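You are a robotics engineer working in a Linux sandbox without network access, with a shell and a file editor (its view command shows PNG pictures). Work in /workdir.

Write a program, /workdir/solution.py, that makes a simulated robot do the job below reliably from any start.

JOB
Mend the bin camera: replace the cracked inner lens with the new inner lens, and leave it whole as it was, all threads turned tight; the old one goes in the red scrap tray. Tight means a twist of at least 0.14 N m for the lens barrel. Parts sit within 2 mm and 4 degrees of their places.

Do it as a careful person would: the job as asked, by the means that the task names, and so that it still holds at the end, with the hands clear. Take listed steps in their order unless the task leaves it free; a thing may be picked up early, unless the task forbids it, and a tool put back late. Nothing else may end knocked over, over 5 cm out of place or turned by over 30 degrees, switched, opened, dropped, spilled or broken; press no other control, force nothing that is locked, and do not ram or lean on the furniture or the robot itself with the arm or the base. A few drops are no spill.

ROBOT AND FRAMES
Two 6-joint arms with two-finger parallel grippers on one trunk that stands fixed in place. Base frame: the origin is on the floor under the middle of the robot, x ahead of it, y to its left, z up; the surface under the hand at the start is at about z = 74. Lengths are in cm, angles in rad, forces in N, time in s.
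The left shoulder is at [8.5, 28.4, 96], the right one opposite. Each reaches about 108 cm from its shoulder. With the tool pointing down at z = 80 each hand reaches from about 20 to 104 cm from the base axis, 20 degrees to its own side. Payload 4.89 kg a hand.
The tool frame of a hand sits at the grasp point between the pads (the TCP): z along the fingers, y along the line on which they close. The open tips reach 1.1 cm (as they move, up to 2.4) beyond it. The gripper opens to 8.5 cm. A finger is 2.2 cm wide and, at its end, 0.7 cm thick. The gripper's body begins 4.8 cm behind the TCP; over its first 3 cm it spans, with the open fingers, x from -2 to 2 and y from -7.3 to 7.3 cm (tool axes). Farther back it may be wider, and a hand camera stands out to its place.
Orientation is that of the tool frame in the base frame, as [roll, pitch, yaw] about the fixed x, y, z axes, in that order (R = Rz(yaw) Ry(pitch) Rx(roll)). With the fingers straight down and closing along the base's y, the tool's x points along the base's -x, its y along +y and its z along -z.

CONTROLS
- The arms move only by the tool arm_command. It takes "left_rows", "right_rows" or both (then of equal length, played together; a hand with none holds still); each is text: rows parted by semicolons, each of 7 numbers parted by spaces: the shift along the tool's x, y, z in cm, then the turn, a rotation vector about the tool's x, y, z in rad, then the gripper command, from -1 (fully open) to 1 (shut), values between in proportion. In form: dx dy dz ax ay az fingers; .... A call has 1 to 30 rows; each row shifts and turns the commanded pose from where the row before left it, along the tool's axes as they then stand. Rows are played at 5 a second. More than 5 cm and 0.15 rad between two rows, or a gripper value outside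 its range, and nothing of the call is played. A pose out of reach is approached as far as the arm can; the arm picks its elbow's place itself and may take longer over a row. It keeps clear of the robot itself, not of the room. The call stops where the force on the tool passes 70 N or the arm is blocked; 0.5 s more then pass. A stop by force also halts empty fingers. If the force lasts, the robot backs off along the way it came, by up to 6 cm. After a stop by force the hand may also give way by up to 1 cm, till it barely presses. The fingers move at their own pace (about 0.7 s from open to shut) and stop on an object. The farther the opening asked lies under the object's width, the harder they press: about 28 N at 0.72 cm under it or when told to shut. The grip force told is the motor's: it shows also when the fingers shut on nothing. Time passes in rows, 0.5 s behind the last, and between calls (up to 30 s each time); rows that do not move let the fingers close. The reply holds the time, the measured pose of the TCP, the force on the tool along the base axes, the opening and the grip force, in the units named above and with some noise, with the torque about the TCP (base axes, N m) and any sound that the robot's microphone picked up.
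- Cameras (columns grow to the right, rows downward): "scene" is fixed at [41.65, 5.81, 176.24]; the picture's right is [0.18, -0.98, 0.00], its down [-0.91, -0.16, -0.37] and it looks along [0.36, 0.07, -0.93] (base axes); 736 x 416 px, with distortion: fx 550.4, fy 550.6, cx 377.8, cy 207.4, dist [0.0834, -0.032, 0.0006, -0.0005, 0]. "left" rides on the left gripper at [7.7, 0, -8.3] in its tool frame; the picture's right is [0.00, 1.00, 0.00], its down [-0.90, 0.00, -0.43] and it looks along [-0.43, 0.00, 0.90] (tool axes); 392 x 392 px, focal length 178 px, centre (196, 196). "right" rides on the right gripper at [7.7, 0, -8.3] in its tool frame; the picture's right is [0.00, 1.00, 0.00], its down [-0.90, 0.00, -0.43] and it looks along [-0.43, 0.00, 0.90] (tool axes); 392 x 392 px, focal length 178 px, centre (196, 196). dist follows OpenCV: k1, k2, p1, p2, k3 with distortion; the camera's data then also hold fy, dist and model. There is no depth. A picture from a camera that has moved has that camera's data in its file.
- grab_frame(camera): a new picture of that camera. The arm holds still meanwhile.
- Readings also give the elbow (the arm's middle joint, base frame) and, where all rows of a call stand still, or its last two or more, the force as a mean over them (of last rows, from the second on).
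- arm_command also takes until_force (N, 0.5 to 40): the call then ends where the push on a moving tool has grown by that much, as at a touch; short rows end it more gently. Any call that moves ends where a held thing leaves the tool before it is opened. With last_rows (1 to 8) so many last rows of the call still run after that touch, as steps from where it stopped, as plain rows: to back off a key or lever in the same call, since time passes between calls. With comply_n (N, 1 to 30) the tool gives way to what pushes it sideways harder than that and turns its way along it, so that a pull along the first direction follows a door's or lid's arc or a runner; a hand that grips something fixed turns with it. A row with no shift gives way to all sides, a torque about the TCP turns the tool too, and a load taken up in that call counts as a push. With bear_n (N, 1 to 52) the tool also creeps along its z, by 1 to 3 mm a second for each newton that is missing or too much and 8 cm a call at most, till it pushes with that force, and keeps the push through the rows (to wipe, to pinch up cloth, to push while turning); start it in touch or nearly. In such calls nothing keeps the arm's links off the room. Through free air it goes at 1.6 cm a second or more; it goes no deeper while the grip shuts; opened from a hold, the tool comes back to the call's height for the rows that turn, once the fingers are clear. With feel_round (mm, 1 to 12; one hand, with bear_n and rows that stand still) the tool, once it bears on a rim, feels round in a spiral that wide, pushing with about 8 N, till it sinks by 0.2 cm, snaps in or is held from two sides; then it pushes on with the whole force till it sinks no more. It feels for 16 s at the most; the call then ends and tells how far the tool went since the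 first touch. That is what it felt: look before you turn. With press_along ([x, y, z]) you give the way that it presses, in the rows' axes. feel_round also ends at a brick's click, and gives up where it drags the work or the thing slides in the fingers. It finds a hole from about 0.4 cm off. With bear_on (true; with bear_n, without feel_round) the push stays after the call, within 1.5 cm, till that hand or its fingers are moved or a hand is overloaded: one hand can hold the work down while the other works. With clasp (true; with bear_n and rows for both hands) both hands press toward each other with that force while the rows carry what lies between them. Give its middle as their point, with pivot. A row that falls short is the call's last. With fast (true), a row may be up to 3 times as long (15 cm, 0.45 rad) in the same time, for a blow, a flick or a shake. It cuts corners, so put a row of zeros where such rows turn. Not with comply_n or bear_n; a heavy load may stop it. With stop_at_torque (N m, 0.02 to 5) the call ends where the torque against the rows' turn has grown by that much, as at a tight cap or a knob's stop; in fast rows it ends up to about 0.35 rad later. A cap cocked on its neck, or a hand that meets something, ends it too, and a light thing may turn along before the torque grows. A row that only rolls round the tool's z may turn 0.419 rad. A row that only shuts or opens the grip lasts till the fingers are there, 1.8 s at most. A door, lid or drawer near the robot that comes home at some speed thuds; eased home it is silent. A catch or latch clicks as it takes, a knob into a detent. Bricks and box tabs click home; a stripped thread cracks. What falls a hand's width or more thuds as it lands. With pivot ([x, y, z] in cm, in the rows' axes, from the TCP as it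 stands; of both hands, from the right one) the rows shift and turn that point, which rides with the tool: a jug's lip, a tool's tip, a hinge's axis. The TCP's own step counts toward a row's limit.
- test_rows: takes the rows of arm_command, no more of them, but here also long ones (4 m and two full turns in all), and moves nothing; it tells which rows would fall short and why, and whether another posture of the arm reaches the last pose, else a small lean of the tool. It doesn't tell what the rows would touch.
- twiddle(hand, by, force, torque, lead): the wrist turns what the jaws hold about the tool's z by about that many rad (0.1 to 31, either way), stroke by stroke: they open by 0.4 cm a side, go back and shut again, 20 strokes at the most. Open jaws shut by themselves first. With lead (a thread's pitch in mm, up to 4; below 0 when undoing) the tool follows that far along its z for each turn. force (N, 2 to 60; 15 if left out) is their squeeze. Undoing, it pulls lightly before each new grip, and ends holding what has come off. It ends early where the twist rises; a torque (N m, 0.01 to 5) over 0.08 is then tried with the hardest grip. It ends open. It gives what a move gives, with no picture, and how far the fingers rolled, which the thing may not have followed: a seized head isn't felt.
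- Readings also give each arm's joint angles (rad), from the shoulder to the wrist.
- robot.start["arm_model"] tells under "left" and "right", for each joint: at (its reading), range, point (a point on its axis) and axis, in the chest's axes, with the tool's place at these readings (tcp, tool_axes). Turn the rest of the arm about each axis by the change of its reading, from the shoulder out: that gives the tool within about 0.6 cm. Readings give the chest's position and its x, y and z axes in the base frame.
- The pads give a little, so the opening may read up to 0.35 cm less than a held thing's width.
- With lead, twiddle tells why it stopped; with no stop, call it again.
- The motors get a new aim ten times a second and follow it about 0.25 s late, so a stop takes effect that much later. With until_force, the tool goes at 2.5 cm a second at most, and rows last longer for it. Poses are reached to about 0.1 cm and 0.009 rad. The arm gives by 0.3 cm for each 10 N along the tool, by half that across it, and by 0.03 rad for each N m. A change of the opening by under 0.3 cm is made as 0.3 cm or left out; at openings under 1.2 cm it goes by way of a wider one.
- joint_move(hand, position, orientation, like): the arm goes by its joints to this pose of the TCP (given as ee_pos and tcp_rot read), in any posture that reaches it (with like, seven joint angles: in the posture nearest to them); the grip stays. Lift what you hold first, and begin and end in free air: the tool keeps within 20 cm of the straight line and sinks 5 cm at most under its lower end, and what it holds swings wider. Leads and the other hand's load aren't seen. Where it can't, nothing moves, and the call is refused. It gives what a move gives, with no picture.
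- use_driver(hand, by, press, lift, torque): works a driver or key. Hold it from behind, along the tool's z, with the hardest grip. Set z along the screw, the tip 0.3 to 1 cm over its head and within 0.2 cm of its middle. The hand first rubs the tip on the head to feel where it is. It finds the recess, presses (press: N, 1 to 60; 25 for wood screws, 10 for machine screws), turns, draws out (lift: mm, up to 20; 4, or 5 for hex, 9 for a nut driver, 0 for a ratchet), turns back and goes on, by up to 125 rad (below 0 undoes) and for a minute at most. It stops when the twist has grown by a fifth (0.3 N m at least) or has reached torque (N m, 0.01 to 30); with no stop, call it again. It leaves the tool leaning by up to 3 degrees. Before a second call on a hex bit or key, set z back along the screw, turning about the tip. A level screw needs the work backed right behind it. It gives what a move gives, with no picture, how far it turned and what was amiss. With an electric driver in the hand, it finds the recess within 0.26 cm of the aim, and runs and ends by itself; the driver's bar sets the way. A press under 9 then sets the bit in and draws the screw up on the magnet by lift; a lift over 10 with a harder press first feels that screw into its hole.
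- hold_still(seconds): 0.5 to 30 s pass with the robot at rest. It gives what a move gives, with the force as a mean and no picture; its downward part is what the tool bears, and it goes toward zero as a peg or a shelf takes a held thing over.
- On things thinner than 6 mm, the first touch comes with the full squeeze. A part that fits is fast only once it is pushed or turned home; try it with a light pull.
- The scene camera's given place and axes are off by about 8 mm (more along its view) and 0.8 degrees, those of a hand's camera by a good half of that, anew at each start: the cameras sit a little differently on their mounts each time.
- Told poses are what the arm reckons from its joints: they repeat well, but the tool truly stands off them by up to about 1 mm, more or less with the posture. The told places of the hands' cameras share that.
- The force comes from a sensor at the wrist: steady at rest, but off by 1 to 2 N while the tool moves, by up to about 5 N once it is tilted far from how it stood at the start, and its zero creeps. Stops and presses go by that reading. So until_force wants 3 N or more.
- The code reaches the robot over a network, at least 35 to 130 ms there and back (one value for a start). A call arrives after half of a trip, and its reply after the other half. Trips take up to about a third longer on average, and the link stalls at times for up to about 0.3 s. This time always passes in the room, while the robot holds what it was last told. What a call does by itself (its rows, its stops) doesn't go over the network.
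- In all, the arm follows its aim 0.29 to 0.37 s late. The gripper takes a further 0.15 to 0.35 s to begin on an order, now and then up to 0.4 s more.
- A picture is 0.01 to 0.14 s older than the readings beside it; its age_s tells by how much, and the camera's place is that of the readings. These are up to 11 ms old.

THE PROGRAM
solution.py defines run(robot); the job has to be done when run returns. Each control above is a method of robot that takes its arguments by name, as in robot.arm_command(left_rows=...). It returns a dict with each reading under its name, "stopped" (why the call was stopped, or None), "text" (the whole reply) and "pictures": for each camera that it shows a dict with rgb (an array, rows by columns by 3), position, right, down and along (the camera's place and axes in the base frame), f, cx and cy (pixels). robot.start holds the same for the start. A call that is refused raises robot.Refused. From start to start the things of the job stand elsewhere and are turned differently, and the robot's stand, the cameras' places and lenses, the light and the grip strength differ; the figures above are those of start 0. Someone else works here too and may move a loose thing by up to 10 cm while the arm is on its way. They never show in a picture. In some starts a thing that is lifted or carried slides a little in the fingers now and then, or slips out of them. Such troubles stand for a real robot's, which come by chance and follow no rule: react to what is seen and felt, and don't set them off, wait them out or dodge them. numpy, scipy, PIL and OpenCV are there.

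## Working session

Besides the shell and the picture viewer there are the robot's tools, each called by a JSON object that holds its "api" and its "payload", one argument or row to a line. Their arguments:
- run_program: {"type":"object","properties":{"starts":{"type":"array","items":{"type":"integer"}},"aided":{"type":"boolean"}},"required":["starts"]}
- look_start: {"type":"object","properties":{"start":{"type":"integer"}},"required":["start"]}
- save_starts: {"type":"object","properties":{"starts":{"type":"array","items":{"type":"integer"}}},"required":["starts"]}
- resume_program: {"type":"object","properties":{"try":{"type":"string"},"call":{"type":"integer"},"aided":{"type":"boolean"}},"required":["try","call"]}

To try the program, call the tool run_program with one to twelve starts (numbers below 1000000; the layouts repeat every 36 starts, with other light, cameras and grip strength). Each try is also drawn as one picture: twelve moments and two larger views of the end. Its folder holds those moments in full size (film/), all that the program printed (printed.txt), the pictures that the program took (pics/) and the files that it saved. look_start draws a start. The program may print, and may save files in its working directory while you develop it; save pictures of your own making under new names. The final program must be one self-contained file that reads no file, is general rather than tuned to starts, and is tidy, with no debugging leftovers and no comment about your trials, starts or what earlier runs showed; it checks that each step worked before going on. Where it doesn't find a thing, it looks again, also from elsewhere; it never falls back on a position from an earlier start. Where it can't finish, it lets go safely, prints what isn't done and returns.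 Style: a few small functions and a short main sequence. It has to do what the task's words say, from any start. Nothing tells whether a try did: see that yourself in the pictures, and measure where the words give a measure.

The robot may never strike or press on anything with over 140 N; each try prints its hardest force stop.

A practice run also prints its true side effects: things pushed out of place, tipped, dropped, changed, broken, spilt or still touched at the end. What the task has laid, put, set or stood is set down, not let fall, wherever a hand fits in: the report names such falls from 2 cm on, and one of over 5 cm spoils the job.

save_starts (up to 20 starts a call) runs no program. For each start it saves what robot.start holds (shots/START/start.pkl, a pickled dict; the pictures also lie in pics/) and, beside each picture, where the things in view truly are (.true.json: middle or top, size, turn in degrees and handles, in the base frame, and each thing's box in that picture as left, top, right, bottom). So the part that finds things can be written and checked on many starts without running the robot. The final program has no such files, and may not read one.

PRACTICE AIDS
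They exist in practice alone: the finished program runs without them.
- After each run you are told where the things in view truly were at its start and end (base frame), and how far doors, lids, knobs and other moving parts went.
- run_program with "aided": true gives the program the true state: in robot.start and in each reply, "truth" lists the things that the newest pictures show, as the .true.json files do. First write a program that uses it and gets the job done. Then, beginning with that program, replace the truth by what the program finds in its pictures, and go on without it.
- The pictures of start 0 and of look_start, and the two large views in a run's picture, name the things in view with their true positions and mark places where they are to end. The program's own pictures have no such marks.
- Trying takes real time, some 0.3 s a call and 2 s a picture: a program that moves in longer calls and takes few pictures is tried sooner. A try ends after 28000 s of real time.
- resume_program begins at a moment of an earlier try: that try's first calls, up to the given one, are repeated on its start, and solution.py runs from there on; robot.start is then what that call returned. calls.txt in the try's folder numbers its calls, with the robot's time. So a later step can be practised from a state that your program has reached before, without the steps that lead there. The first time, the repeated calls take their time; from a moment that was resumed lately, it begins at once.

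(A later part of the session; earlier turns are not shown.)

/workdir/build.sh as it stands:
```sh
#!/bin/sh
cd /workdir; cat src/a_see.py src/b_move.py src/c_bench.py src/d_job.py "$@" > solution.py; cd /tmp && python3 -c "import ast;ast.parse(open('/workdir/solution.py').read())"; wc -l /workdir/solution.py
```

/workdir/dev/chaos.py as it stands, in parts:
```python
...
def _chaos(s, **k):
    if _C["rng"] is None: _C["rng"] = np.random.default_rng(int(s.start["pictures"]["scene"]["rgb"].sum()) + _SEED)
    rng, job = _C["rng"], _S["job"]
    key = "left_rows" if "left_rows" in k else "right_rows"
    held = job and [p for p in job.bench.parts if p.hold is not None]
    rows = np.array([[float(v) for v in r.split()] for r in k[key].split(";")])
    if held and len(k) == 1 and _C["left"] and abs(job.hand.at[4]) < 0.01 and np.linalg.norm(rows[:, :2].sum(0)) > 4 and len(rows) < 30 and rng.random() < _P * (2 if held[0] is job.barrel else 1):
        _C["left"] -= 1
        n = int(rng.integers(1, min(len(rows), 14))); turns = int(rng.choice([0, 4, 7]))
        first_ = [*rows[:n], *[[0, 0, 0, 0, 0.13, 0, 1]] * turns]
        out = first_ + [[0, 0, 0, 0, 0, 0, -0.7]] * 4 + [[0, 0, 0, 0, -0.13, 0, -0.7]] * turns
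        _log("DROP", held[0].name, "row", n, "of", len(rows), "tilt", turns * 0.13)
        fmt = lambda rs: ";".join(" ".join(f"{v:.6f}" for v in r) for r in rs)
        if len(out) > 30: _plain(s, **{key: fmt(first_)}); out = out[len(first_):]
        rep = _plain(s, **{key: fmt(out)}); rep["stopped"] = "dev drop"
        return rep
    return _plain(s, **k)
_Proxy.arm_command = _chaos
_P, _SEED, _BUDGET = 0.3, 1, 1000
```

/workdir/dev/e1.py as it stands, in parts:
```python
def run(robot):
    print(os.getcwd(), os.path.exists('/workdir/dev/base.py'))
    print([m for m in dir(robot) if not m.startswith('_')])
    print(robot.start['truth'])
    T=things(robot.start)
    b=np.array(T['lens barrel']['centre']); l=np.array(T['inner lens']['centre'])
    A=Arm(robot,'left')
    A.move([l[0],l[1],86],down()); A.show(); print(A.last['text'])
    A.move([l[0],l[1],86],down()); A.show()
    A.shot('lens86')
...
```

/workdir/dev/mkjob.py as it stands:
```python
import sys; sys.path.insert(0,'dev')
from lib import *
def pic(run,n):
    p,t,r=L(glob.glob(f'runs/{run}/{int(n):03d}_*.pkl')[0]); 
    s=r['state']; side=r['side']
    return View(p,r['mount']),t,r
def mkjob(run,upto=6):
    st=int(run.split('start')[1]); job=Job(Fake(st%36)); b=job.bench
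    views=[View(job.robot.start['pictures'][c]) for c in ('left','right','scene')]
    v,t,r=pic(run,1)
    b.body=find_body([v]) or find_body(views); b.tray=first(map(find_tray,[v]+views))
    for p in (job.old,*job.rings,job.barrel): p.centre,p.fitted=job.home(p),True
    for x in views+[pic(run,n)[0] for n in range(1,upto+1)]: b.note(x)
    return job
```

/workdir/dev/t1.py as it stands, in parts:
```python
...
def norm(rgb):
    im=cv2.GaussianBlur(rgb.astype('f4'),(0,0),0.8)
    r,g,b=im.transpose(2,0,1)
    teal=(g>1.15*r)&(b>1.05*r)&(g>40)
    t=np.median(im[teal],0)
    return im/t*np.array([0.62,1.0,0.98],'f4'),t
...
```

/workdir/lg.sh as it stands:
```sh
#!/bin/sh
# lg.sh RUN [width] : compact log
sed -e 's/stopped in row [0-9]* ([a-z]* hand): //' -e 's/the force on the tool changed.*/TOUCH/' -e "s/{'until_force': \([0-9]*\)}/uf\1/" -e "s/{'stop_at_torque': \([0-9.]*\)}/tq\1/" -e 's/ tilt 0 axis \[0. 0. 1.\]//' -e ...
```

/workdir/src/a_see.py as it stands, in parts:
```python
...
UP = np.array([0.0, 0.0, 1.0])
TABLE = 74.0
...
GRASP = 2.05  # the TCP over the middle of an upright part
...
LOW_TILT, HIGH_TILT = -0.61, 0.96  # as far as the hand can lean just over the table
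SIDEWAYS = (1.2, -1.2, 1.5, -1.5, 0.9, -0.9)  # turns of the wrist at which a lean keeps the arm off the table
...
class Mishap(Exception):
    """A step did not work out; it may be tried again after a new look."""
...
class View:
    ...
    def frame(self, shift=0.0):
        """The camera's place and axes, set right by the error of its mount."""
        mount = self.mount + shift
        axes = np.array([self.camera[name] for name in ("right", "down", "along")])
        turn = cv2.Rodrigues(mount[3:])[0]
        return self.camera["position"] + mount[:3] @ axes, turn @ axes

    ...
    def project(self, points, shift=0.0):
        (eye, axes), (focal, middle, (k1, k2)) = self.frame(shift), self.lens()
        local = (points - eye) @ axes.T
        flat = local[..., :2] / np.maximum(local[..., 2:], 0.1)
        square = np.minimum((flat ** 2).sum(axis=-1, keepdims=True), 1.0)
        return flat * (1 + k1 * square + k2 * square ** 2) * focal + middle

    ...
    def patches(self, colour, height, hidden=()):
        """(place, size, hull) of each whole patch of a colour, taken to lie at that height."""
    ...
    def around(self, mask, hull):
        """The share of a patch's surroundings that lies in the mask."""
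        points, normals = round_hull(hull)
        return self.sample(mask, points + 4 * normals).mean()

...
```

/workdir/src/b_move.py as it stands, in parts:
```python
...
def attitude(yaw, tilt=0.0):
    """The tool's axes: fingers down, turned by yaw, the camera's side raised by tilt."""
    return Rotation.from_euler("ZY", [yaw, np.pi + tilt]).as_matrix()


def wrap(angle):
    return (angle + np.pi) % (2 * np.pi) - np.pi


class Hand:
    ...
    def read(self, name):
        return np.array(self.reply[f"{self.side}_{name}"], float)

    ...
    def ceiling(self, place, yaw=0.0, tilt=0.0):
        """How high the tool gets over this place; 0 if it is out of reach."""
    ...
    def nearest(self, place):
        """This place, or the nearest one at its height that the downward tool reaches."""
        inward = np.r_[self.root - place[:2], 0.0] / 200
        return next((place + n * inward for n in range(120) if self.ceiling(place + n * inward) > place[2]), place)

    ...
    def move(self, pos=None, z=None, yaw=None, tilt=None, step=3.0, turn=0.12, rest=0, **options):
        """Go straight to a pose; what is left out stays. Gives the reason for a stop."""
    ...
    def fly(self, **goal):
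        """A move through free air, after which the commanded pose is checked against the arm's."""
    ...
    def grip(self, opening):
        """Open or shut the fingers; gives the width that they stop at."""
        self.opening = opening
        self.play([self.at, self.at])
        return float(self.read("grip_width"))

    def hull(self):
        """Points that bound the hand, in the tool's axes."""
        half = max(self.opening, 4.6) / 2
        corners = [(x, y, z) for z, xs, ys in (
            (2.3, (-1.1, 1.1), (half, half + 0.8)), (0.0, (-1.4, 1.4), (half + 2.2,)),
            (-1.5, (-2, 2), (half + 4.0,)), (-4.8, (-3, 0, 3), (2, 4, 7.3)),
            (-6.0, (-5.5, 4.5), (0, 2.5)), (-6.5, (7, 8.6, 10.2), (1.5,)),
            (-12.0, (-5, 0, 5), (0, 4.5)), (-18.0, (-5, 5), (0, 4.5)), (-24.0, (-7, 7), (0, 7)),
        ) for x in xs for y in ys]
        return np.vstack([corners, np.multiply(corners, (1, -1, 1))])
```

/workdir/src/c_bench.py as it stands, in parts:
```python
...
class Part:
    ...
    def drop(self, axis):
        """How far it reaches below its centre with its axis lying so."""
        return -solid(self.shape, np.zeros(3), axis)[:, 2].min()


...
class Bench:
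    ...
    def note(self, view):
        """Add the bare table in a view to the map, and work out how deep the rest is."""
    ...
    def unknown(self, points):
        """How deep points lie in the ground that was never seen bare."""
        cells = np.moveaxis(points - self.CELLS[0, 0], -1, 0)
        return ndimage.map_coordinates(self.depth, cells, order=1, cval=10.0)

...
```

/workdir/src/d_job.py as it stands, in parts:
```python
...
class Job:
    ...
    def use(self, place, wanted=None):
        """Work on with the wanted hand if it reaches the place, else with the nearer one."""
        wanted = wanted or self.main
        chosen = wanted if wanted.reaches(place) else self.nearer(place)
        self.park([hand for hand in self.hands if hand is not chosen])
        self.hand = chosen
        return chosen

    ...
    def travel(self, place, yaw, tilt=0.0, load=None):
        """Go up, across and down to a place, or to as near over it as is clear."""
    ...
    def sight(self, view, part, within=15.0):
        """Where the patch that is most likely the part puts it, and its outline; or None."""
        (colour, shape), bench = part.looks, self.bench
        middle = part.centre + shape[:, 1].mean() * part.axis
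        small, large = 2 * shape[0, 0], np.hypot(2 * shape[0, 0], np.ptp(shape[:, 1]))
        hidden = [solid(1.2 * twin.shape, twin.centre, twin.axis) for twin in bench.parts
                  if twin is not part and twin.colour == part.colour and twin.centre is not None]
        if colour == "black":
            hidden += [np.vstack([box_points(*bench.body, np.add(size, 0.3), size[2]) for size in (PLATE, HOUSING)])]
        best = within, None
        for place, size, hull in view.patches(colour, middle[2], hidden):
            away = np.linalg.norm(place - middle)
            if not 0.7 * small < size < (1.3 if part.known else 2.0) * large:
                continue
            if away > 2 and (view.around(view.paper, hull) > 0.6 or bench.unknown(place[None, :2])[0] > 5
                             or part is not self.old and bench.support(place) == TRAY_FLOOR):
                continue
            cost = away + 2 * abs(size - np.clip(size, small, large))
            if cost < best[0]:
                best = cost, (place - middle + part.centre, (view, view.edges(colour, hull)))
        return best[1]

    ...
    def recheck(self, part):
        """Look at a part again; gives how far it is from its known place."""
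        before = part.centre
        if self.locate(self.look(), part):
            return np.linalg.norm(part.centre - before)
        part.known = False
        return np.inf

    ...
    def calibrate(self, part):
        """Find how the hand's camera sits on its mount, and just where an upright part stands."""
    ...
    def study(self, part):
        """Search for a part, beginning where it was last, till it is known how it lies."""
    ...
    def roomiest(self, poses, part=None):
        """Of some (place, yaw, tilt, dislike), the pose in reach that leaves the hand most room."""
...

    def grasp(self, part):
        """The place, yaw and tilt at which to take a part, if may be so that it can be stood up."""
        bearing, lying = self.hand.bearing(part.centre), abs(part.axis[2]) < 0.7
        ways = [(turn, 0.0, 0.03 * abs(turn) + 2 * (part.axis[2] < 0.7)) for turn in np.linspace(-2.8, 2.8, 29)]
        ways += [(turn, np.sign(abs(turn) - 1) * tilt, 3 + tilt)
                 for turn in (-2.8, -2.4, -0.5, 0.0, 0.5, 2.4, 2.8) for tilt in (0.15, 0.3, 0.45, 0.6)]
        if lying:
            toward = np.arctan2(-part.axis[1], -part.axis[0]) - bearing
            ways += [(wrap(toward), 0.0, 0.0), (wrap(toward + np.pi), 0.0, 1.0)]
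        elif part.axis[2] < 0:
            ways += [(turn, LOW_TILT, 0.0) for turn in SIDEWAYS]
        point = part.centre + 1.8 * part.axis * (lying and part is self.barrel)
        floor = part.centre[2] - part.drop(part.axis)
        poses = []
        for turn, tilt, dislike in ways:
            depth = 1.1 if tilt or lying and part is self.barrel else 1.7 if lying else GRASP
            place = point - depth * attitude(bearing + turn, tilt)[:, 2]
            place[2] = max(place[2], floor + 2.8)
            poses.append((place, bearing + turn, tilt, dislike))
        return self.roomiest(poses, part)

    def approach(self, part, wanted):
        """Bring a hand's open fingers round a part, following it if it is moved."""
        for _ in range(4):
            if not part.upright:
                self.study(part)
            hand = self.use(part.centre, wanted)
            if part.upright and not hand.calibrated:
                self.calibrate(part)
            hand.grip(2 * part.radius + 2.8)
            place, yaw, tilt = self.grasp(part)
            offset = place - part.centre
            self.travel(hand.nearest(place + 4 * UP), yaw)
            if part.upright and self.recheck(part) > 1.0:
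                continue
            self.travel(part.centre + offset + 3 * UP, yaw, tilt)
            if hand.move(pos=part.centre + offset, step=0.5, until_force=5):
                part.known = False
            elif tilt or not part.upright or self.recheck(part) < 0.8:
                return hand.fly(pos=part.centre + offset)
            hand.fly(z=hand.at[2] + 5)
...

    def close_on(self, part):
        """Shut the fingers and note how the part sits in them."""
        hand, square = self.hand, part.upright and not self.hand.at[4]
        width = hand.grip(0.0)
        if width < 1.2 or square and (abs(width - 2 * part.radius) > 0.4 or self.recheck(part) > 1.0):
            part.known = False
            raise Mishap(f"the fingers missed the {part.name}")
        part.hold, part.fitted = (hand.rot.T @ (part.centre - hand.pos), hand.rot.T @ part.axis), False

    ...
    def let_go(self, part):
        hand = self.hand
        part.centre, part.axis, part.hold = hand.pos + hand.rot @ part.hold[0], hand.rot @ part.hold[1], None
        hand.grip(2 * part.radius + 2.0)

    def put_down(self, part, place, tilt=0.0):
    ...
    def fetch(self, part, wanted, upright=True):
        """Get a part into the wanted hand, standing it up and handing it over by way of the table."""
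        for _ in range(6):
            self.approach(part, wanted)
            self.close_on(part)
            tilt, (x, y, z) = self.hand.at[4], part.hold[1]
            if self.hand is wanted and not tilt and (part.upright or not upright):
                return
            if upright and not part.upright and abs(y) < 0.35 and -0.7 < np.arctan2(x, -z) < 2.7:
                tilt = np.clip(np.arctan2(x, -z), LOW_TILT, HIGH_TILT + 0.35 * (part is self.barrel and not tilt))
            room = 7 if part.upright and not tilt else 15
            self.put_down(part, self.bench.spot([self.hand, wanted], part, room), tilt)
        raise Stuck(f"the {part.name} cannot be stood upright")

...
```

View /workdir/pics/v.png

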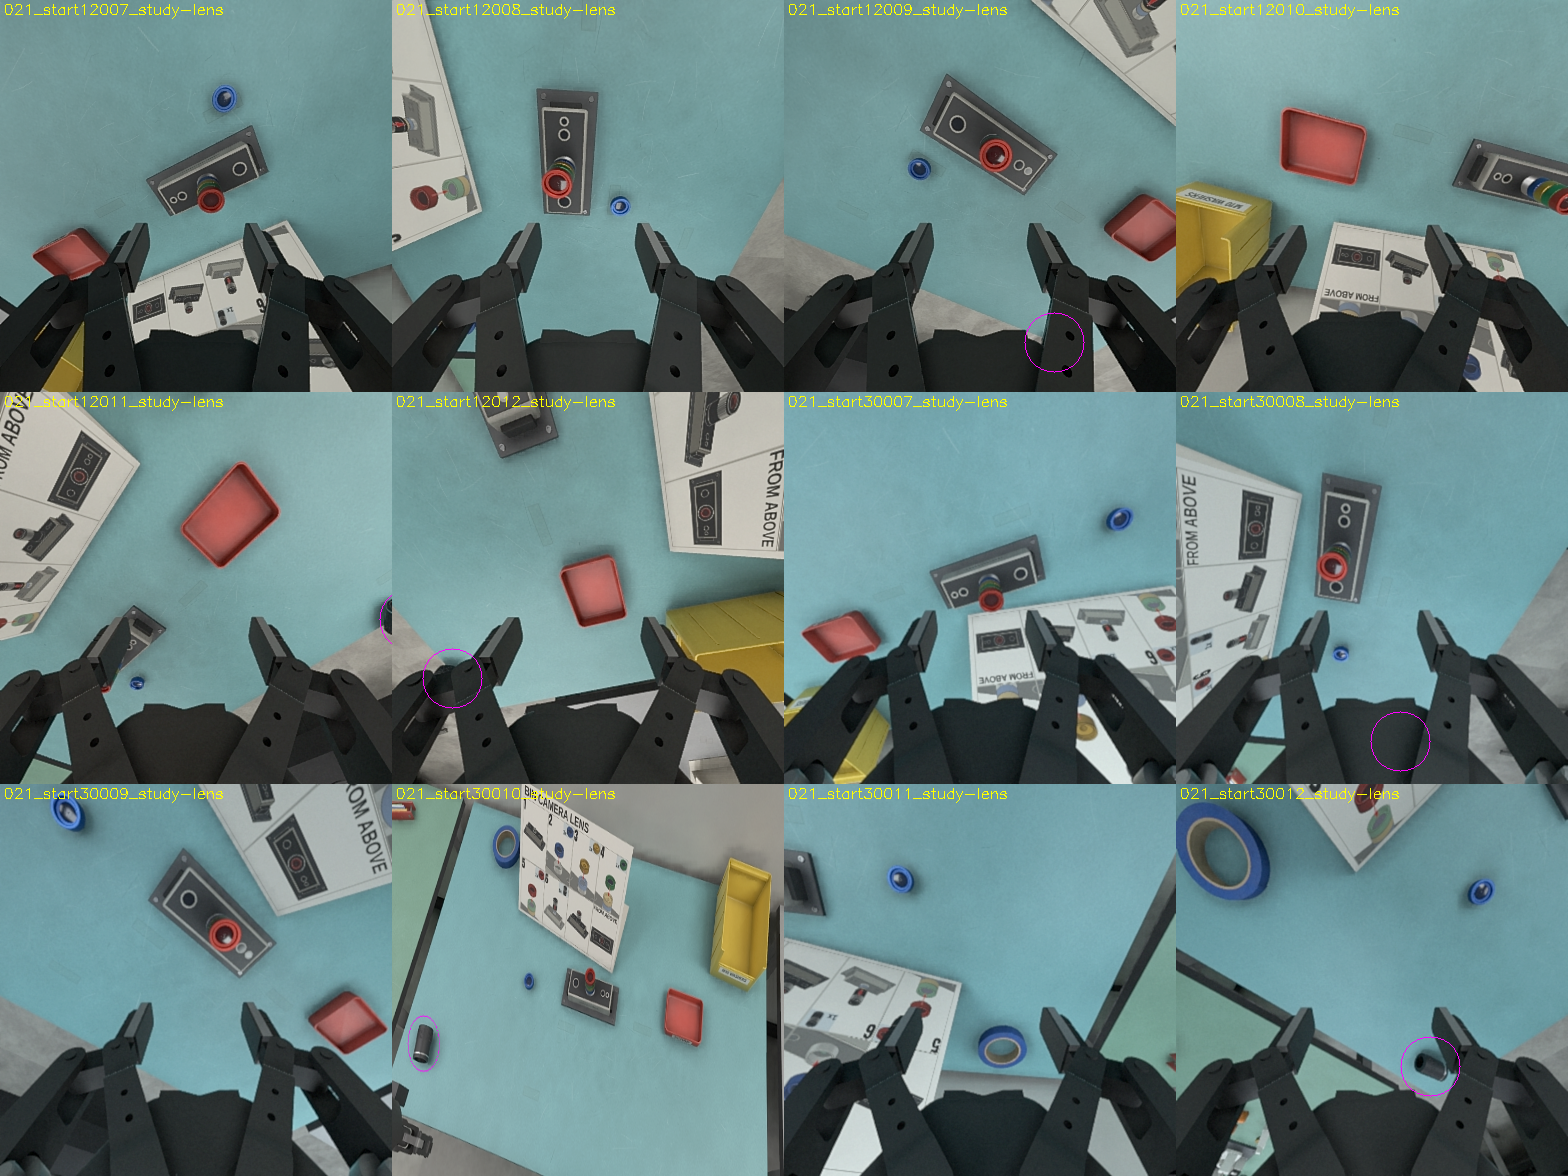

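```bash
cd /workdir && python3 - <<'E'
def sub(f,a,b,n=1):
    s=open(f).read(); assert s.count(a)==1,(f,a,s.count(a)); open(f,'w').write(s.replace(a,b))
D='src/d_job.py'; B='src/b_move.py'
sub(D,'''            cost = away + 2 * abs(size - np.clip(size, small, large))
''','''            cost = away + 2 * abs(size - np.clip(size, small, large))
            if away > 2 and not part.known:
                cost += 0.4 * within * view.around(~view.table, hull)
''')
E
python3 - <<'E'
import sys; sys.path.insert(0,'/workdir/dev'); import os; os.chdir('/workdir')
from mkjob import *
for run,pos in (('021_start12',(46.2,-42.2,76.3)),('021_start30',(62.7,70.3,76.3))):
  job=mkjob(run); b=job.bench; part=job.barrel; part.known=part.fitted=False
  last=np.r_[b.body[0]-(4,0),76.3]
  for f in sorted(glob.glob(f'runs/{run}/*.pkl'))[6:]:
    n=int(f.split('/')[-1][:3]); v,t,r=pic(run,n); part.centre=last
    if r['side']!='scene': b.note(v)
    s=job.sight(v,part,200)
    uv=v.project(np.array(pos)[None])[0]
    c=[(round(sz,1),round(v.around(v.table,h),2),b.unknown(pl[None,:2]).round(1)) for pl,sz,h in v.patches('black',76.3) if np.linalg.norm(pl-pos)<5]
    print(run,n,r['side'],v.frame()[0].round(0),s and s[0].round(0),uv.round(0),c)
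E
```

```text
021_start12 7 left [ 72.   8. 106.] None [-181.  111.] []
021_start12 8 left [ 79.  -3. 104.] None [ 872. -683.] []
021_start12 9 left [ 85.   9. 104.] [ 86. -22.  76.] [271. 343.] []
021_start12 10 right [ 78. -24. 105.] [82. -7. 76.] [  29. -540.] []
021_start12 11 right [ 91. -28. 105.] [88.  5. 76.] [409. 228.] []
021_start12 12 right [ 88. -15. 105.] None [ 60. 286.] []
021_start12 13 scene [ 56. -10. 178.] [113.  49.  76.] [553. 396.] []
021_start12 14 left [ 86.  47. 105.] [114.  50.  76.] [-2112. -1237.] []
021_start12 15 left [ 98.  42. 105.] [114.  51.  76.] [1920. -727.] []
021_start12 16 left [ 97.  56. 105.] [114.  49.  76.] [188. 406.] []
021_start12 17 left [89. 48. 96.] [114.  50.  76.] [-154115.  -93985.] []
021_start12 18 left [101.  42.  96.] None [14072. -6356.] []
021_start12 19 left [99. 56. 96.] [114.  50.  76.] [182. 448.] []
021_start12 20 left [ 68.   4. 104.] None [-139.  145.] []
021_start12 21 left [ 75.  -8. 104.] None [ 667. -539.] []
021_start12 22 left [ 82.   4. 104.] [ 86. -22.  76.] [282. 329.] []
021_start12 23 right [ 78. -24. 105.] [82. -7. 76.] [  33. -526.] []
021_start12 24 right [ 91. -28. 105.] None [408. 229.] []
021_start12 25 right [ 88. -15. 105.] None [ 60. 287.] []
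021_start12 26 left [ 67.  31. 104.] None [-419.   36.] []
021_start12 27 left [ 78.  23. 104.] None [ 2683. -2539.] []
021_start12 28 left [ 80.  36. 104.] None [268. 376.] []
021_start12 29 right [ 67. -31. 104.] [81. -8. 76.] [ 114. -176.] []
021_start12 30 left [ 73.  -3. 105.] [ 84. -22.  76.] [-130.  108.] []
021_start12 31 left [ 79. -15. 105.] [ 85. -23.  76.] [ 599. -312.] []
021_start12 32 left [ 87.  -3. 105.] [ 86. -23.  76.] [257. 324.] []
021_start12 33 right [ 80. -36. 104.] [ 48. -41.  76.] [357. 212.] [(np.float64(7.7), np.float32(0.5), array([-3.7]))]
021_start12 34 right [ 40. -42. 105.] [ 46. -42.  76.] [191. 154.] [(np.float64(7.8), np.float32(0.73), array([-2.1]))]
021_start12 35 right [ 50. -49. 105.] None [194. 163.] []
021_start12 36 right [ 50. -36. 105.] [ 46. -42.  76.] [196. 161.] [(np.float64(6.9), np.float32(0.68), array([-1.6]))]
021_start12 37 right [ 39. -42. 100.] None [195. 173.] []
021_start12 38 right [ 50. -49.  99.] None [195. 175.] []
021_start12 39 right [ 50. -35.  99.] [ 46. -42.  76.] [196. 176.] [(np.float64(7.1), np.float32(0.67), array([-1.8]))]
021_start12 40 right [ 78. -23. 104.] None [ 88. 263.] []
021_start12 41 left [ 44.   5. 104.] [72. -0. 76.] [ 49. 279.] []
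021_start12 42 left [ 65.   4. 105.] None [-97. 171.] []
021_start12 43 left [ 72.  -8. 105.] None [ 576. -508.] []
021_start12 44 left [ 79.   3. 105.] [ 85. -22.  76.] [292. 316.] []
021_start12 45 left [ 48.  -8. 104.] None [  94. -510.] []
021_start12 46 left [ 57.   2. 104.] None [396. 240.] []
021_start12 47 left [ 42.  32. 104.] [91. -0. 76.] [-162.  239.] []
021_start12 48 right [ 78.  -7. 105.] [ 85. -22.  76.] [ -248. -1101.] []
021_start12 49 right [ 92.  -8. 105.] [ 87. -22.  76.] [475. 216.] []
021_start12 50 right [ 86.   4. 105.] [ 86. -21.  76.] [ 60. 316.] []
021_start12 51 left [ 52.  23. 104.] None [  40617. -118846.] []
021_start12 52 left [ 56.  36. 104.] None [362. 343.] []
021_start12 53 left [ 46. -23. 104.] [ 46. -42.  76.] [142. 210.] [(np.float64(7.6), np.float32(0.7), array([-2.3]))]
021_start12 54 right [ 39. -42. 105.] [ 46. -40.  76.] [191. 161.] [(np.float64(14.4), np.float32(0.59), array([-2.2]))]
021_start12 55 right [ 50. -46. 105.] [ 47. -42.  76.] [202. 150.] [(np.float64(7.5), np.float32(0.69), array([-2.5]))]
021_start12 56 right [ 50. -35. 105.] [ 46. -42.  76.] [196. 165.] [(np.float64(6.9), np.float32(0.68), array([-1.7]))]
021_start12 57 right [ 38. -42. 100.] None [194. 173.] []
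021_start12 58 right [ 50. -49.  99.] None [196. 174.] []
021_start12 59 right [ 50. -35.  99.] [ 46. -42.  76.] [196. 175.] [(np.float64(7.1), np.float32(0.67), array([-1.8]))]
021_start12 60 left [ 46. -37. 104.] [ 79. -31.  76.] [177.  71.] [(np.float64(7.3), np.float32(0.7), array([-2.3]))]
021_start12 61 right [ 71. -32. 105.] [81. -8. 76.] [ 122. -242.] []
021_start12 62 right [ 84. -37. 105.] [ 82. -10.  76.] [363. 222.] [(np.float64(7.8), np.float32(0.49), array([-3.8]))]
021_start12 63 right [ 82. -24. 105.] None [ 76. 261.] []
021_start12 64 left [ 58. -30. 104.] [ 46. -42.  76.] [267. 186.] [(np.float64(7.7), np.float32(0.64), array([-2.4]))]
021_start12 65 right [ 39. -42. 105.] None [193. 161.] []
021_start12 66 right [ 50. -48. 105.] None [197. 161.] []
021_start12 67 right [ 50. -35. 105.] [ 46. -42.  76.] [196. 165.] [(np.float64(6.8), np.float32(0.69), array([-1.7]))]
021_start30 7 left [ 75.  18. 107.] None [ 724. -261.] []
021_start30 8 left [ 84.   7. 105.] None [224. 349.] []
021_start30 9 left [ 88.  20. 105.] None [-280.  -15.] []
021_start30 10 scene [ 45.   4. 178.] [63. 70. 76.] [ 60. 276.] [(np.float64(8.1), np.float32(1.0), array([-8.9]))]
021_start30 11 left [ 86.  51. 106.] [119.  61.  76.] [ 406. -114.] []
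021_start30 12 left [ 98.  50. 106.] [115.  55.  76.] [254. 282.] []
021_start30 13 left [ 95.  64. 106.] [119.  60.  76.] [ -4. 149.] []
021_start30 14 left [88. 55. 97.] [113.  55.  76.] [ 577. -384.] []
021_start30 15 left [101.  47.  97.] None [274. 337.] []
021_start30 16 left [99. 61. 97.] [113.  56.  76.] [-128.  161.] []
021_start30 17 left [ 68.   4. 105.] None [1161. -673.] []
021_start30 18 left [ 75.  -8. 105.] None [236. 369.] []
021_start30 19 left [ 82.   4. 105.] None [-414.  -41.] []
021_start30 20 left [ 67.  31. 105.] None [510.   9.] []
021_start30 21 left [ 78.  23. 105.] None [186. 318.] []
021_start30 22 left [ 80.  36. 105.] None [-125.  -39.] []
021_start30 23 right [ 67. -31. 104.] None [783. 192.] []
021_start30 24 right [ 80. -36. 104.] None [ 44. 390.] []
021_start30 25 right [ 78. -23. 104.] None [ -81943. -152802.] []
021_start30 26 left [ 44.   5. 106.] None [ 983. -353.] []
021_start30 27 left [ 48.  -8. 110.] None [206. 354.] []
021_start30 28 left [ 58.   2. 105.] None [-512. -179.] []
021_start30 29 left [ 42.  32. 105.] None [441. 173.] []
021_start30 30 left [ 52.  22. 109.] None [112. 289.] []
021_start30 31 left [ 56.  36. 106.] None [ -51. -297.] []
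021_start30 32 left [ 46. -23. 109.] [ 47. -11.  76.] [ 112306. -138866.] []
021_start30 33 left [ 42.  -5. 110.] [ 47. -17.  76.] [1246. -748.] []
021_start30 34 left [ 44. -24. 106.] [ 84. -16.  76.] [253. 383.] []
021_start30 35 left [ 55. -19. 106.] None [-540.   -9.] []
021_start30 36 left [ 42. -13.  98.] None [ 112285. -109029.] []
021_start30 37 left [ 44. -27.  98.] None [268. 420.] []
021_start30 38 left [ 55. -19.  99.] None [-888.  -72.] []
021_start30 39 left [ 46. -37. 105.] [ 84. -25.  76.] [288. 396.] []
021_start30 40 right [ 76. -27. 105.] [126.  -6.  76.] [793. 157.] []
021_start30 41 right [ 89. -31. 105.] None [ 65. 386.] []
021_start30 42 right [ 86. -18. 105.] None [ -88622. -144303.] []
021_start30 43 left [ 58. -30. 105.] None [-574.   55.] []
```

```bash
cd /workdir && python3 - <<'E'
def sub(f,a,b,n=1):
    s=open(f).read(); assert s.count(a)==1,(f,a,s.count(a)); open(f,'w').write(s.replace(a,b))
D='src/d_job.py'; B='src/b_move.py'
s=open(D).read()
i=s.index('    def grasp(self, part):'); j=s.index('    def close_on(self, part):')
s=s[:i]+'''    def grasp(self, part):
        """The place, yaw and tilt at which to take a part, if may be so that it can be stood up."""
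        bearing, lying = self.hand.bearing(part.centre), abs(part.axis[2]) < 0.7
        if lying:  # across it, or else by its ends
            toward = np.arctan2(-part.axis[1], -part.axis[0]) - bearing
            ways = [(wrap(toward + n * np.pi / 2), 0.0, dislike) for n, dislike in enumerate((0, 3, 1, 3))]
        else:
            ways = [(turn, 0.0, 0.03 * abs(turn) + 2 * (part.axis[2] < 0)) for turn in np.linspace(-2.8, 2.8, 29)]
            ways += [(turn, LOW_TILT, 0.0) for turn in SIDEWAYS if part.axis[2] < 0]
        if self.hand.ceiling(part.centre) < TABLE + 16:  # far off, the hand has to lean outward
            ways += [(turn, np.sign(abs(turn) - 1) * tilt, 4 + tilt)
                     for turn in (-2.8, -2.4, -0.5, 0.0, 0.5, 2.4, 2.8) for tilt in (0.15, 0.3, 0.45, 0.6)]
        poses = []
        for turn, tilt, dislike in ways:
            axes, point, depth = attitude(bearing + turn, tilt), part.centre, 1.1 if tilt else 1.7 if lying else GRASP
            if lying and part is self.barrel and abs(axes[:, 1] @ part.axis) < 0.3:
                point, depth = point + 1.8 * part.axis, 1.1
            place = point - depth * axes[:, 2]
            place[2] = max(place[2], part.centre[2] - part.drop(part.axis) + 2.8)
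            poses.append((place, bearing + turn, tilt, dislike))
        return self.roomiest(poses, part)

    def approach(self, part, wanted):
        """Bring a hand's open fingers round a part, following it if it is moved."""
        for _ in range(4):
            if not part.upright:
                self.study(part)
            hand = self.use(part.centre, wanted)
            if part.upright and not hand.calibrated:
                self.calibrate(part)
            hand.grip(2 * part.radius + 2.8)
            place, yaw, tilt = self.grasp(part)
            if part is self.barrel and abs(attitude(yaw)[:, 1] @ part.axis) > 0.3:
                hand.grip(8.5)
            offset = place - part.centre
            self.travel(hand.nearest(place + 4 * UP), yaw)
            if part.upright and self.recheck(part) > 1.0:
                continue
            self.travel(part.centre + offset + 3 * UP, yaw, tilt)
            if hand.move(pos=part.centre + offset, step=0.5, until_force=5):
                part.known = False
            elif tilt or not part.upright or not 0.8 < self.recheck(part) < np.inf:
                return hand.fly(pos=part.centre + offset)
            hand.fly(z=hand.at[2] + 5)
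        raise Mishap(f"the {part.name} could not be got between the fingers")

'''+s[j:]
open(D,'w').write(s)
sub(D,'''            if self.hand is wanted and not tilt and (part.upright or not upright):
''','''            if self.hand is wanted and (part.upright and not tilt or not upright):
''')
sub(D,'''        hand.grip(2 * part.radius + 2.0)
''','''        hand.grip(min(max(2 * part.radius, hand.read("grip_width")) + 2.0, 8.5))
''')
sub(B,'''            (-6.0, (-5.5, 4.5), (0, 2.5)),''','''            (-3.0, (4.5,), (0.5,)), (-6.0, (-5.5, 4.5), (0, 2.5)),''')
sub(B,'''"""Points that bound the hand, in the tool's axes."""''','''"""Points that bound the hand and its camera's line of sight, in the tool's axes."""''')
E
sed -n '/def hull/,$p' src/b_move.py
```

```text
    def hull(self):
        """Points that bound the hand and its camera's line of sight, in the tool's axes."""
        half = max(self.opening, 4.6) / 2
        corners = [(x, y, z) for z, xs, ys in (
            (2.3, (-1.1, 1.1), (half, half + 0.8)), (0.0, (-1.4, 1.4), (half + 2.2,)),
            (-1.5, (-2, 2), (half + 4.0,)), (-4.8, (-3, 0, 3), (2, 4, 7.3)),
            (-3.0, (4.5,), (0.5,)), (-6.0, (-5.5, 4.5), (0, 2.5)), (-6.5, (7, 8.6, 10.2), (1.5,)),
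            (-12.0, (-5, 0, 5), (0, 4.5)), (-18.0, (-5, 5), (0, 4.5)), (-24.0, (-7, 7), (0, 7)),
        ) for x in xs for y in ys]
        return np.vstack([corners, np.multiply(corners, (1, -1, 1))])
```

```bash
cd /workdir && sed -i 's/turns = int(rng.choice(\[0, 4, 7\]))/turns = int(rng.choice([0, 0, 1] if held[0] is job.barrel else [0, 3, 6]))/; s/_P, _SEED, _BUDGET = 0.3, 1, 1000/_P, _SEED, _BUDGET = 0.22, 2, 1000/' dev/chaos.py && ./build.sh dev/harness.py dev/chaos.py
```

```text
1148 /workdir/solution.py
```

{"api": "run_program", "payload": {
  "starts": [11,12,13,14,25,28,30,31,33,34,35,19],
  "aided": true
}}

```text
start 11: the program ran to its end; ended at 630 s after 344 calls; force stops 0; side effects: none; picture: runs/022_start11/film.png
truly, at the start (base frame, cm): inner lens middle [76.5, 11.4, 74.9], turned -101.0 degrees; light filter middle [87.5, 5.0, 84.1], turned -90.0 degrees; lens barrel middle [87.5, 5.0, 82.0], turned -90.0 degrees; red scrap tray top [90.5, -30.0, 74.4], turned 90.0 degrees
truly, at the end (base frame, cm): light filter middle [87.4, 5.0, 84.1], turned -92.0 degrees; lens barrel middle [87.5, 5.0, 82.0], turned 124.0 degrees; cracked inner lens middle [90.3, -30.0, 75.3], turned 128.0 degrees; red scrap tray top [90.5, -30.0, 74.4], turned 90.0 degrees
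The new lens is fitted, the barrel is tight and the cracked lens is in the tray.

start 12: the program ran to its end; ended at 466 s after 188 calls; force stops 0; side effects: cm barrel on the floor; picture: runs/022_start12/film.png
truly, at the start (base frame, cm): inner lens middle [72.5, 12.8, 74.9], turned 30.0 degrees; light filter middle [82.5, 5.0, 84.1], turned -90.0 degrees; lens barrel middle [82.5, 5.0, 82.0], turned -90.0 degrees; red scrap tray top [85.5, -30.0, 74.4], turned 90.0 degrees; scrap tray middle [85.5, -30.0, 75.5], turned -90.0 degrees
truly, at the end (base frame, cm): inner lens middle [72.5, 12.8, 74.9], turned 30.0 degrees; iris ring middle [82.5, 5.0, 81.5], turned -90.0 degrees; outer lens middle [82.5, 5.0, 82.8], turned -90.0 degrees; light filter middle [82.5, 5.0, 84.1], turned -90.0 degrees; lens barrel middle [41.8, 13.4, 2.3], turned -161.0 degrees; cracked inner lens middle [82.5, 5.0, 80.2], turned -90.0 degrees; red scrap tray top [85.5, -30.0, 74.4], turned 90.0 degrees
Stopped: the lens barrel is nowhere to be seen. Not done: taking off the barrel; taking off the rings; scrapping the cracked lens; fitting the new lens, the rings and the barrel.

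start 13: the program ran to its end; ended at 928 s after 468 calls; force stops 0; side effects: none; picture: runs/022_start13/film.png
truly, at the start (base frame, cm): inner lens middle [65.0, 31.7, 74.9], turned -148.0 degrees; light filter middle [72.5, 5.0, 84.1], turned -90.0 degrees; lens barrel middle [72.5, 5.0, 82.0], turned -90.0 degrees; red scrap tray top [75.5, -30.0, 74.4], turned 90.0 degrees
truly, at the end (base frame, cm): light filter middle [72.5, 5.0, 84.1], turned -79.0 degrees; lens barrel middle [72.5, 5.0, 82.0], turned 127.0 degrees; cracked inner lens middle [75.3, -30.0, 75.3], turned -33.0 degrees; red scrap tray top [75.5, -30.0, 74.4], turned 90.0 degrees
The new lens is fitted, the barrel is tight and the cracked lens is in the tray.

start 14: the program ran to its end; ended at 749 s after 409 calls; force stops 0; side effects: none; picture: runs/022_start14/film.png
truly, at the start (base frame, cm): inner lens middle [78.8, 27.1, 74.9], turned -55.0 degrees; light filter middle [82.5, 10.0, 84.1], turned -90.0 degrees; lens barrel middle [82.5, 10.0, 82.0], turned -90.0 degrees; red scrap tray top [85.5, -25.0, 74.4], turned 90.0 degrees; scrap tray middle [85.5, -25.0, 75.5], turned -90.0 degrees
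truly, at the end (base frame, cm): light filter middle [82.5, 10.0, 84.1], turned -38.0 degrees; lens barrel middle [82.5, 10.0, 82.0], turned 127.0 degrees; cracked inner lens middle [85.4, -25.0, 75.3], turned -33.0 degrees; red scrap tray top [85.5, -25.0, 74.4], turned 90.0 degrees
The new lens is fitted, the barrel is tight and the cracked lens is in the tray.

start 25: the program ran to its end; ended at 1074 s after 538 calls; force stops 0; side effects: none; picture: runs/022_start25/film.png
truly, at the start (base frame, cm): inner lens middle [76.0, 23.2, 74.9], turned 19.0 degrees; light filter middle [77.5, 0.0, 84.1], turned -90.0 degrees; lens barrel middle [77.5, 0.0, 82.0], turned -90.0 degrees; red scrap tray top [80.5, -35.0, 74.4], turned 90.0 degrees; leaflet middle [98.4, 12.6, 87.3], turned -86.0 degrees
truly, at the end (base frame, cm): inner lens middle [77.5, 0.0, 80.2], turned -117.0 degrees; iris ring middle [77.5, 0.0, 81.5], turned 110.0 degrees; light filter middle [77.5, 0.0, 84.1], turned -77.0 degrees; lens barrel middle [77.5, 0.0, 82.0], turned 60.0 degrees; cracked inner lens middle [80.3, -35.1, 75.3], turned -115.0 degrees; red scrap tray top [80.5, -35.0, 74.4], turned 90.0 degrees
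The new lens is fitted, the barrel is tight and the cracked lens is in the tray.

start 28: the program ran to its end; ended at 491 s after 217 calls; force stops 0; side effects: cm filter on the floor; picture: runs/022_start28/film.png
truly, at the start (base frame, cm): inner lens middle [76.1, 12.2, 74.9], turned 54.0 degrees; light filter middle [87.5, -5.0, 84.1], turned -90.0 degrees; lens barrel middle [87.5, -5.0, 82.0], turned -90.0 degrees; red scrap tray top [90.5, -40.0, 74.4], turned 90.0 degrees
truly, at the end (base frame, cm): inner lens middle [76.1, 12.2, 74.9], turned 54.0 degrees; iris ring middle [87.5, -5.0, 81.5], turned -90.0 degrees; outer lens middle [87.5, -4.9, 82.8], turned -91.0 degrees; lens barrel middle [71.6, -10.2, 76.3], turned 106.0 degrees; cracked inner lens middle [87.5, -5.0, 80.2], turned -90.0 degrees; red scrap tray top [90.5, -40.0, 74.4], turned 90.0 degrees
Stopped: the light filter is nowhere to be seen. Not done: taking off the rings; scrapping the cracked lens; fitting the new lens, the rings and the barrel.

start 30: the program ran to its end; ended at 763 s after 402 calls; force stops 0; side effects: none; picture: runs/022_start30/film.png
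truly, at the start (base frame, cm): inner lens middle [85.1, 39.0, 74.9], turned 66.0 degrees; light filter middle [87.5, 15.0, 84.1], turned -90.0 degrees; lens barrel middle [87.5, 15.0, 82.0], turned -90.0 degrees; red scrap tray top [90.5, -20.0, 74.4], turned 90.0 degrees
truly, at the end (base frame, cm): light filter middle [87.5, 15.0, 84.1], turned -90.0 degrees; lens barrel middle [87.5, 15.0, 82.0], turned 123.0 degrees; cracked inner lens middle [90.3, -19.9, 75.3], turned -125.0 degrees; red scrap tray top [90.5, -20.0, 74.4], turned 90.0 degrees
The new lens is fitted, the barrel is tight and the cracked lens is in the tray.

start 31: the program ran to its end; ended at 1473 s after 711 calls; force stops 0; side effects: none; picture: runs/022_start31/film.png
truly, at the start (base frame, cm): inner lens middle [82.3, 27.5, 74.9], turned 140.0 degrees; light filter middle [87.5, 10.0, 84.1], turned -90.0 degrees; lens barrel middle [87.5, 10.0, 82.0], turned -90.0 degrees; red scrap tray top [90.5, -25.0, 74.4], turned 90.0 degrees
truly, at the end (base frame, cm): light filter middle [87.5, 10.0, 84.1], turned -96.0 degrees; lens barrel middle [87.5, 10.0, 82.0], turned 166.0 degrees; cracked inner lens middle [90.3, -25.0, 75.3], turned -102.0 degrees; red scrap tray top [90.5, -25.0, 74.4], turned 90.0 degrees
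The new lens is fitted, the barrel is tight and the cracked lens is in the tray.

start 33: the program ran to its end; ended at 433 s after 199 calls; force stops 0; side effects: none; picture: runs/022_start33/film.png
truly, at the start (base frame, cm): inner lens middle [77.0, 23.6, 74.9], turned 170.0 degrees; light filter middle [87.5, -5.0, 84.1], turned -90.0 degrees; lens barrel middle [87.5, -5.0, 82.0], turned -90.0 degrees; red scrap tray top [90.5, -40.0, 74.4], turned 90.0 degrees
truly, at the end (base frame, cm): inner lens middle [77.0, 23.6, 74.9], turned 170.0 degrees; iris ring middle [16.2, 6.7, 5.5], turned -18.0 degrees; outer lens middle [76.0, -14.9, 74.9], turned -25.0 degrees; light filter middle [66.0, -5.0, 74.9], turned -134.0 degrees; lens barrel middle [76.0, -5.0, 77.4], turned -13.0 degrees; cracked inner lens middle [87.5, -5.0, 80.2], turned -90.0 degrees; red scrap tray top [90.5, -40.0, 74.4], turned 90.0 degrees
Stopped: the iris ring is nowhere to be seen. Not done: taking off the rings; scrapping the cracked lens; fitting the new lens, the rings and the barrel.

start 34: the program ran to its end; ended at 926 s after 468 calls; force stops 0; side effects: none; picture: runs/022_start34/film.png
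truly, at the start (base frame, cm): inner lens middle [88.4, -0.1, 74.9], turned -92.0 degrees; light filter middle [77.5, -5.0, 84.1], turned -90.0 degrees; lens barrel middle [77.5, -5.0, 82.0], turned -90.0 degrees; red scrap tray top [80.5, -40.0, 74.4], turned 90.0 degrees
truly, at the end (base frame, cm): inner lens middle [77.5, -5.0, 80.2], turned -79.0 degrees; light filter middle [77.5, -5.0, 84.1], turned -102.0 degrees; lens barrel middle [77.5, -5.0, 82.0], turned 133.0 degrees; cracked inner lens middle [80.4, -40.0, 75.3], turned -116.0 degrees; red scrap tray top [80.5, -40.0, 74.4], turned 90.0 degrees
The new lens is fitted, the barrel is tight and the cracked lens is in the tray.

start 35: the program ran to its end; ended at 598 s after 303 calls; force stops 0; side effects: cm filter on the floor; picture: runs/022_start35/film.png
truly, at the start (base frame, cm): inner lens middle [65.9, 19.6, 74.9], turned -52.0 degrees; light filter middle [82.5, 0.0, 84.1], turned -90.0 degrees; lens barrel middle [82.5, 0.0, 82.0], turned -90.0 degrees; red scrap tray top [85.5, -35.0, 74.4], turned 90.0 degrees; scrap tray middle [85.5, -35.0, 75.5], turned -90.0 degrees
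truly, at the end (base frame, cm): inner lens middle [82.5, 0.0, 80.2], turned -69.0 degrees; iris ring middle [82.5, 0.0, 81.5], turned -56.0 degrees; outer lens middle [82.6, 0.0, 82.8], turned 121.0 degrees; lens barrel middle [71.1, 0.2, 77.4], turned -9.0 degrees; cracked inner lens middle [85.3, -35.0, 75.3], turned -114.0 degrees; red scrap tray top [85.5, -35.0, 74.4], turned 90.0 degrees
Stopped: the light filter is nowhere to be seen. Not done: fitting the new lens, the rings and the barrel.

start 19: the program ran to its end; ended at 642 s after 335 calls; force stops 0; side effects: none; picture: runs/022_start19/film.png
truly, at the start (base frame, cm): inner lens middle [83.8, 7.3, 74.9], turned -68.0 degrees; light filter middle [77.5, 5.0, 84.1], turned -90.0 degrees; lens barrel middle [77.5, 5.0, 82.0], turned -90.0 degrees; red scrap tray top [80.5, -30.0, 74.4], turned 90.0 degrees; leaflet middle [102.1, 15.4, 87.3], turned -104.0 degrees
truly, at the end (base frame, cm): light filter middle [77.5, 5.0, 84.1], turned -50.0 degrees; lens barrel middle [77.5, 5.0, 82.0], turned 129.0 degrees; cracked inner lens middle [80.3, -30.0, 75.3], turned -114.0 degrees; red scrap tray top [80.5, -30.0, 74.4], turned 90.0 degrees
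The new lens is fitted, the barrel is tight and the cracked lens is in the tray.
```

```bash
cd /workdir; for s in 11 12 13 14 25 28 30 31 33 34 35 19; do echo == $s; ./lg.sh 022_start$s 150 | grep -E "DROP|!!|= #|held thing left the tool;  " | grep -v "dev drop" | grep -v ",.*,.*,.*,.*," | grep -v "Mishap the held" | sed -e 's/err \[[^]]*\]//' | head -14; done
```

```text
== 11
 117 228.2 > l  [87.53, 4.9, 85.96] F [0.2, 0.2, -0.1] Mz -0.02 w 0.0 the held thing left the tool;  
== 12
  55 121.8 DROP lens barrel row 8 of 22 tilt 0.0
 184 455.6 !! Stuck the lens barrel is nowhere to be seen
== 13
 147 283.4 DROP cracked lens row 4 of 13 tilt 0.0
 174 351.3 = #37 miss 0.22  true [75.5 -20.2 74.9] 
 208 407.9 DROP new lens row 2 of 11 tilt 0.39
 232 457.6 = #53 miss 0.14  true [60.2 30. 74.9] 
 243 474.5 DROP new lens row 6 of 11 tilt 0.0
 269 532.1 = #64 miss 0.31  true [70.5 59.2 75.8] tilt 90 axis [1. 0.02 -0.04] 
 288 577.6 = #71 miss 0.29  true [70.5 59.2 75.8] tilt 90 axis [1. 0.01 -0.04] 
 323 661.9 = #78 miss 0.12  true [48.5 28.5 74.9] 
== 14
 101 195.1 DROP outer lens row 1 of 11 tilt 0.0
 138 250.8 DROP iris ring row 2 of 16 tilt 0.78
 139 252.7 !! Mishap the left arm fell short of a pose
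 170 314.6 = #34 miss 0.21  true [70. 0.1 74.9] 
 283 503.0 DROP outer lens row 1 of 8 tilt 0.78
 307 554.6 = #70 miss 0.14  true [61.2 36.2 74.9] 
== 25
  56 122.8 DROP lens barrel row 7 of 21 tilt 0.13
  94 215.1 = #18 miss 0.29  true [53.3 -8. 76.3] tilt 90 axis [0.97 0.23 0. ] 
 310 572.6 = #77 miss 0.29  true [53.3 -8. 76.3] tilt 90 axis [0.97 0.23 0.01] 
 347 656.5 = #84 miss 0.55  true [57.5 1.7 77.4] 
 357 674.3 DROP lens barrel row 2 of 20 tilt 0.13
 380 721.1 = #94 miss 0.51  true [56.7 -0.2 77.4] 
 396 753.2 DROP lens barrel row 12 of 20 tilt 0.0
 419 803.2 = #106 miss 0.30  true [65.7 3.9 76.3] tilt 90 axis [-0.63 0.78 0. ] 
 444 860.2 = #115 miss 0.31  true [65.7 3.9 76.3] tilt 90 axis [-0.63 0.78 -0. ] 
 480 940.0 = #122 miss 0.51  true [57.5 1.1 77.4] 
== 28
  55 123.6 DROP lens barrel row 4 of 21 tilt 0.13
  97 218.7 = #19 miss 0.47  true [71.6 -10.2 76.3] tilt 90 axis [0.96 0.27 -0.02] 
 213 482.7 !! Stuck the light filter is nowhere to be seen
== 30
 214 392.7 DROP iris ring row 6 of 8 tilt 0.39
 239 444.8 = #54 miss 0.24  true [78.1 20.8 74.9] 
 255 474.9 DROP iris ring row 3 of 16 tilt 0.0
 280 528.5 = #66 miss 0.26  true [79.4 20. 74.9] 
== 31
  55 124.5 DROP lens barrel row 3 of 22 tilt 0.13
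 142 342.9 = #32 miss 0.40  true [55. -31.4 76.3] tilt 90 axis [-0.91 0.41 -0.02] 
 205 448.5 DROP iris ring row 5 of 7 tilt 0.0
 233 503.2 = #56 miss 0.36  true [79.5 4.4 74.9] 
 251 537.7 > l  [65.92, 10.04, 84.64] F [0.8, -0.6, 0.1] Mz -0.03 w 0.0 the held thing left the tool;  
 274 584.6 = #68 miss 0.09  true [68.9 12.2 74.9] 
 322 679.3 DROP new lens row 1 of 8 tilt 0.0
 346 728.9 = #88 miss 0.09  true [86.7 31.3 74.9] 
 419 843.2 > l  [74.98, 10.05, 83.43] F [0.1, -0.5, 0.0] Mz 0.01 w 0.0 the held thing left the tool;  
 442 890.3 = #114 miss 0.13  true [74.7 9.1 74.9] 
 459 923.3 > l  [74.57, 9.02, 83.8] F [0.1, -0.6, -0.8] Mz -0.01 w 0.0 the held thing left the tool;  
 482 969.4 = #126 miss 0.09  true [74.9 8.2 74.9] 
 526 1059.7 = #140 miss 0.31  true [55. -31.4 76.3] tilt 90 axis [-0.91 0.41 -0. ] 
 559 1135.9 = #147 miss 0.31  true [68.2 10.7 76.3] tilt 90 axis [0.75 0.67 -0.01] 
== 33
 118 229.3 DROP iris ring row 6 of 15 tilt 0.0
 196 426.2 !! Stuck the iris ring is nowhere to be seen
== 34
 117 225.4 DROP iris ring row 2 of 9 tilt 0.0
 164 333.2 = #36 miss 0.16  true [72.3 -22.2 74.9] 
 243 496.4 = #56 miss 0.20  true [52. 17. 74.9] 
 292 570.5 DROP outer lens row 6 of 8 tilt 0.78
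 293 573.8 !! Mishap the right arm fell short of a pose
 323 635.8 = #76 miss 0.15  true [64. -14.5 74.9] 
 365 718.9 = #88 miss 0.09  true [64. -14.2 74.9] 
== 35
 216 371.4 DROP light filter row 5 of 8 tilt 0.39
 299 589.5 !! Stuck the light filter is nowhere to be seen
== 19
 170 329.9 DROP new lens row 2 of 5 tilt 0.78
 171 332.0 !! Mishap the left arm fell short of a pose
 200 392.4 = #43 miss 0.12  true [56.1 -3.8 74.9] 
```

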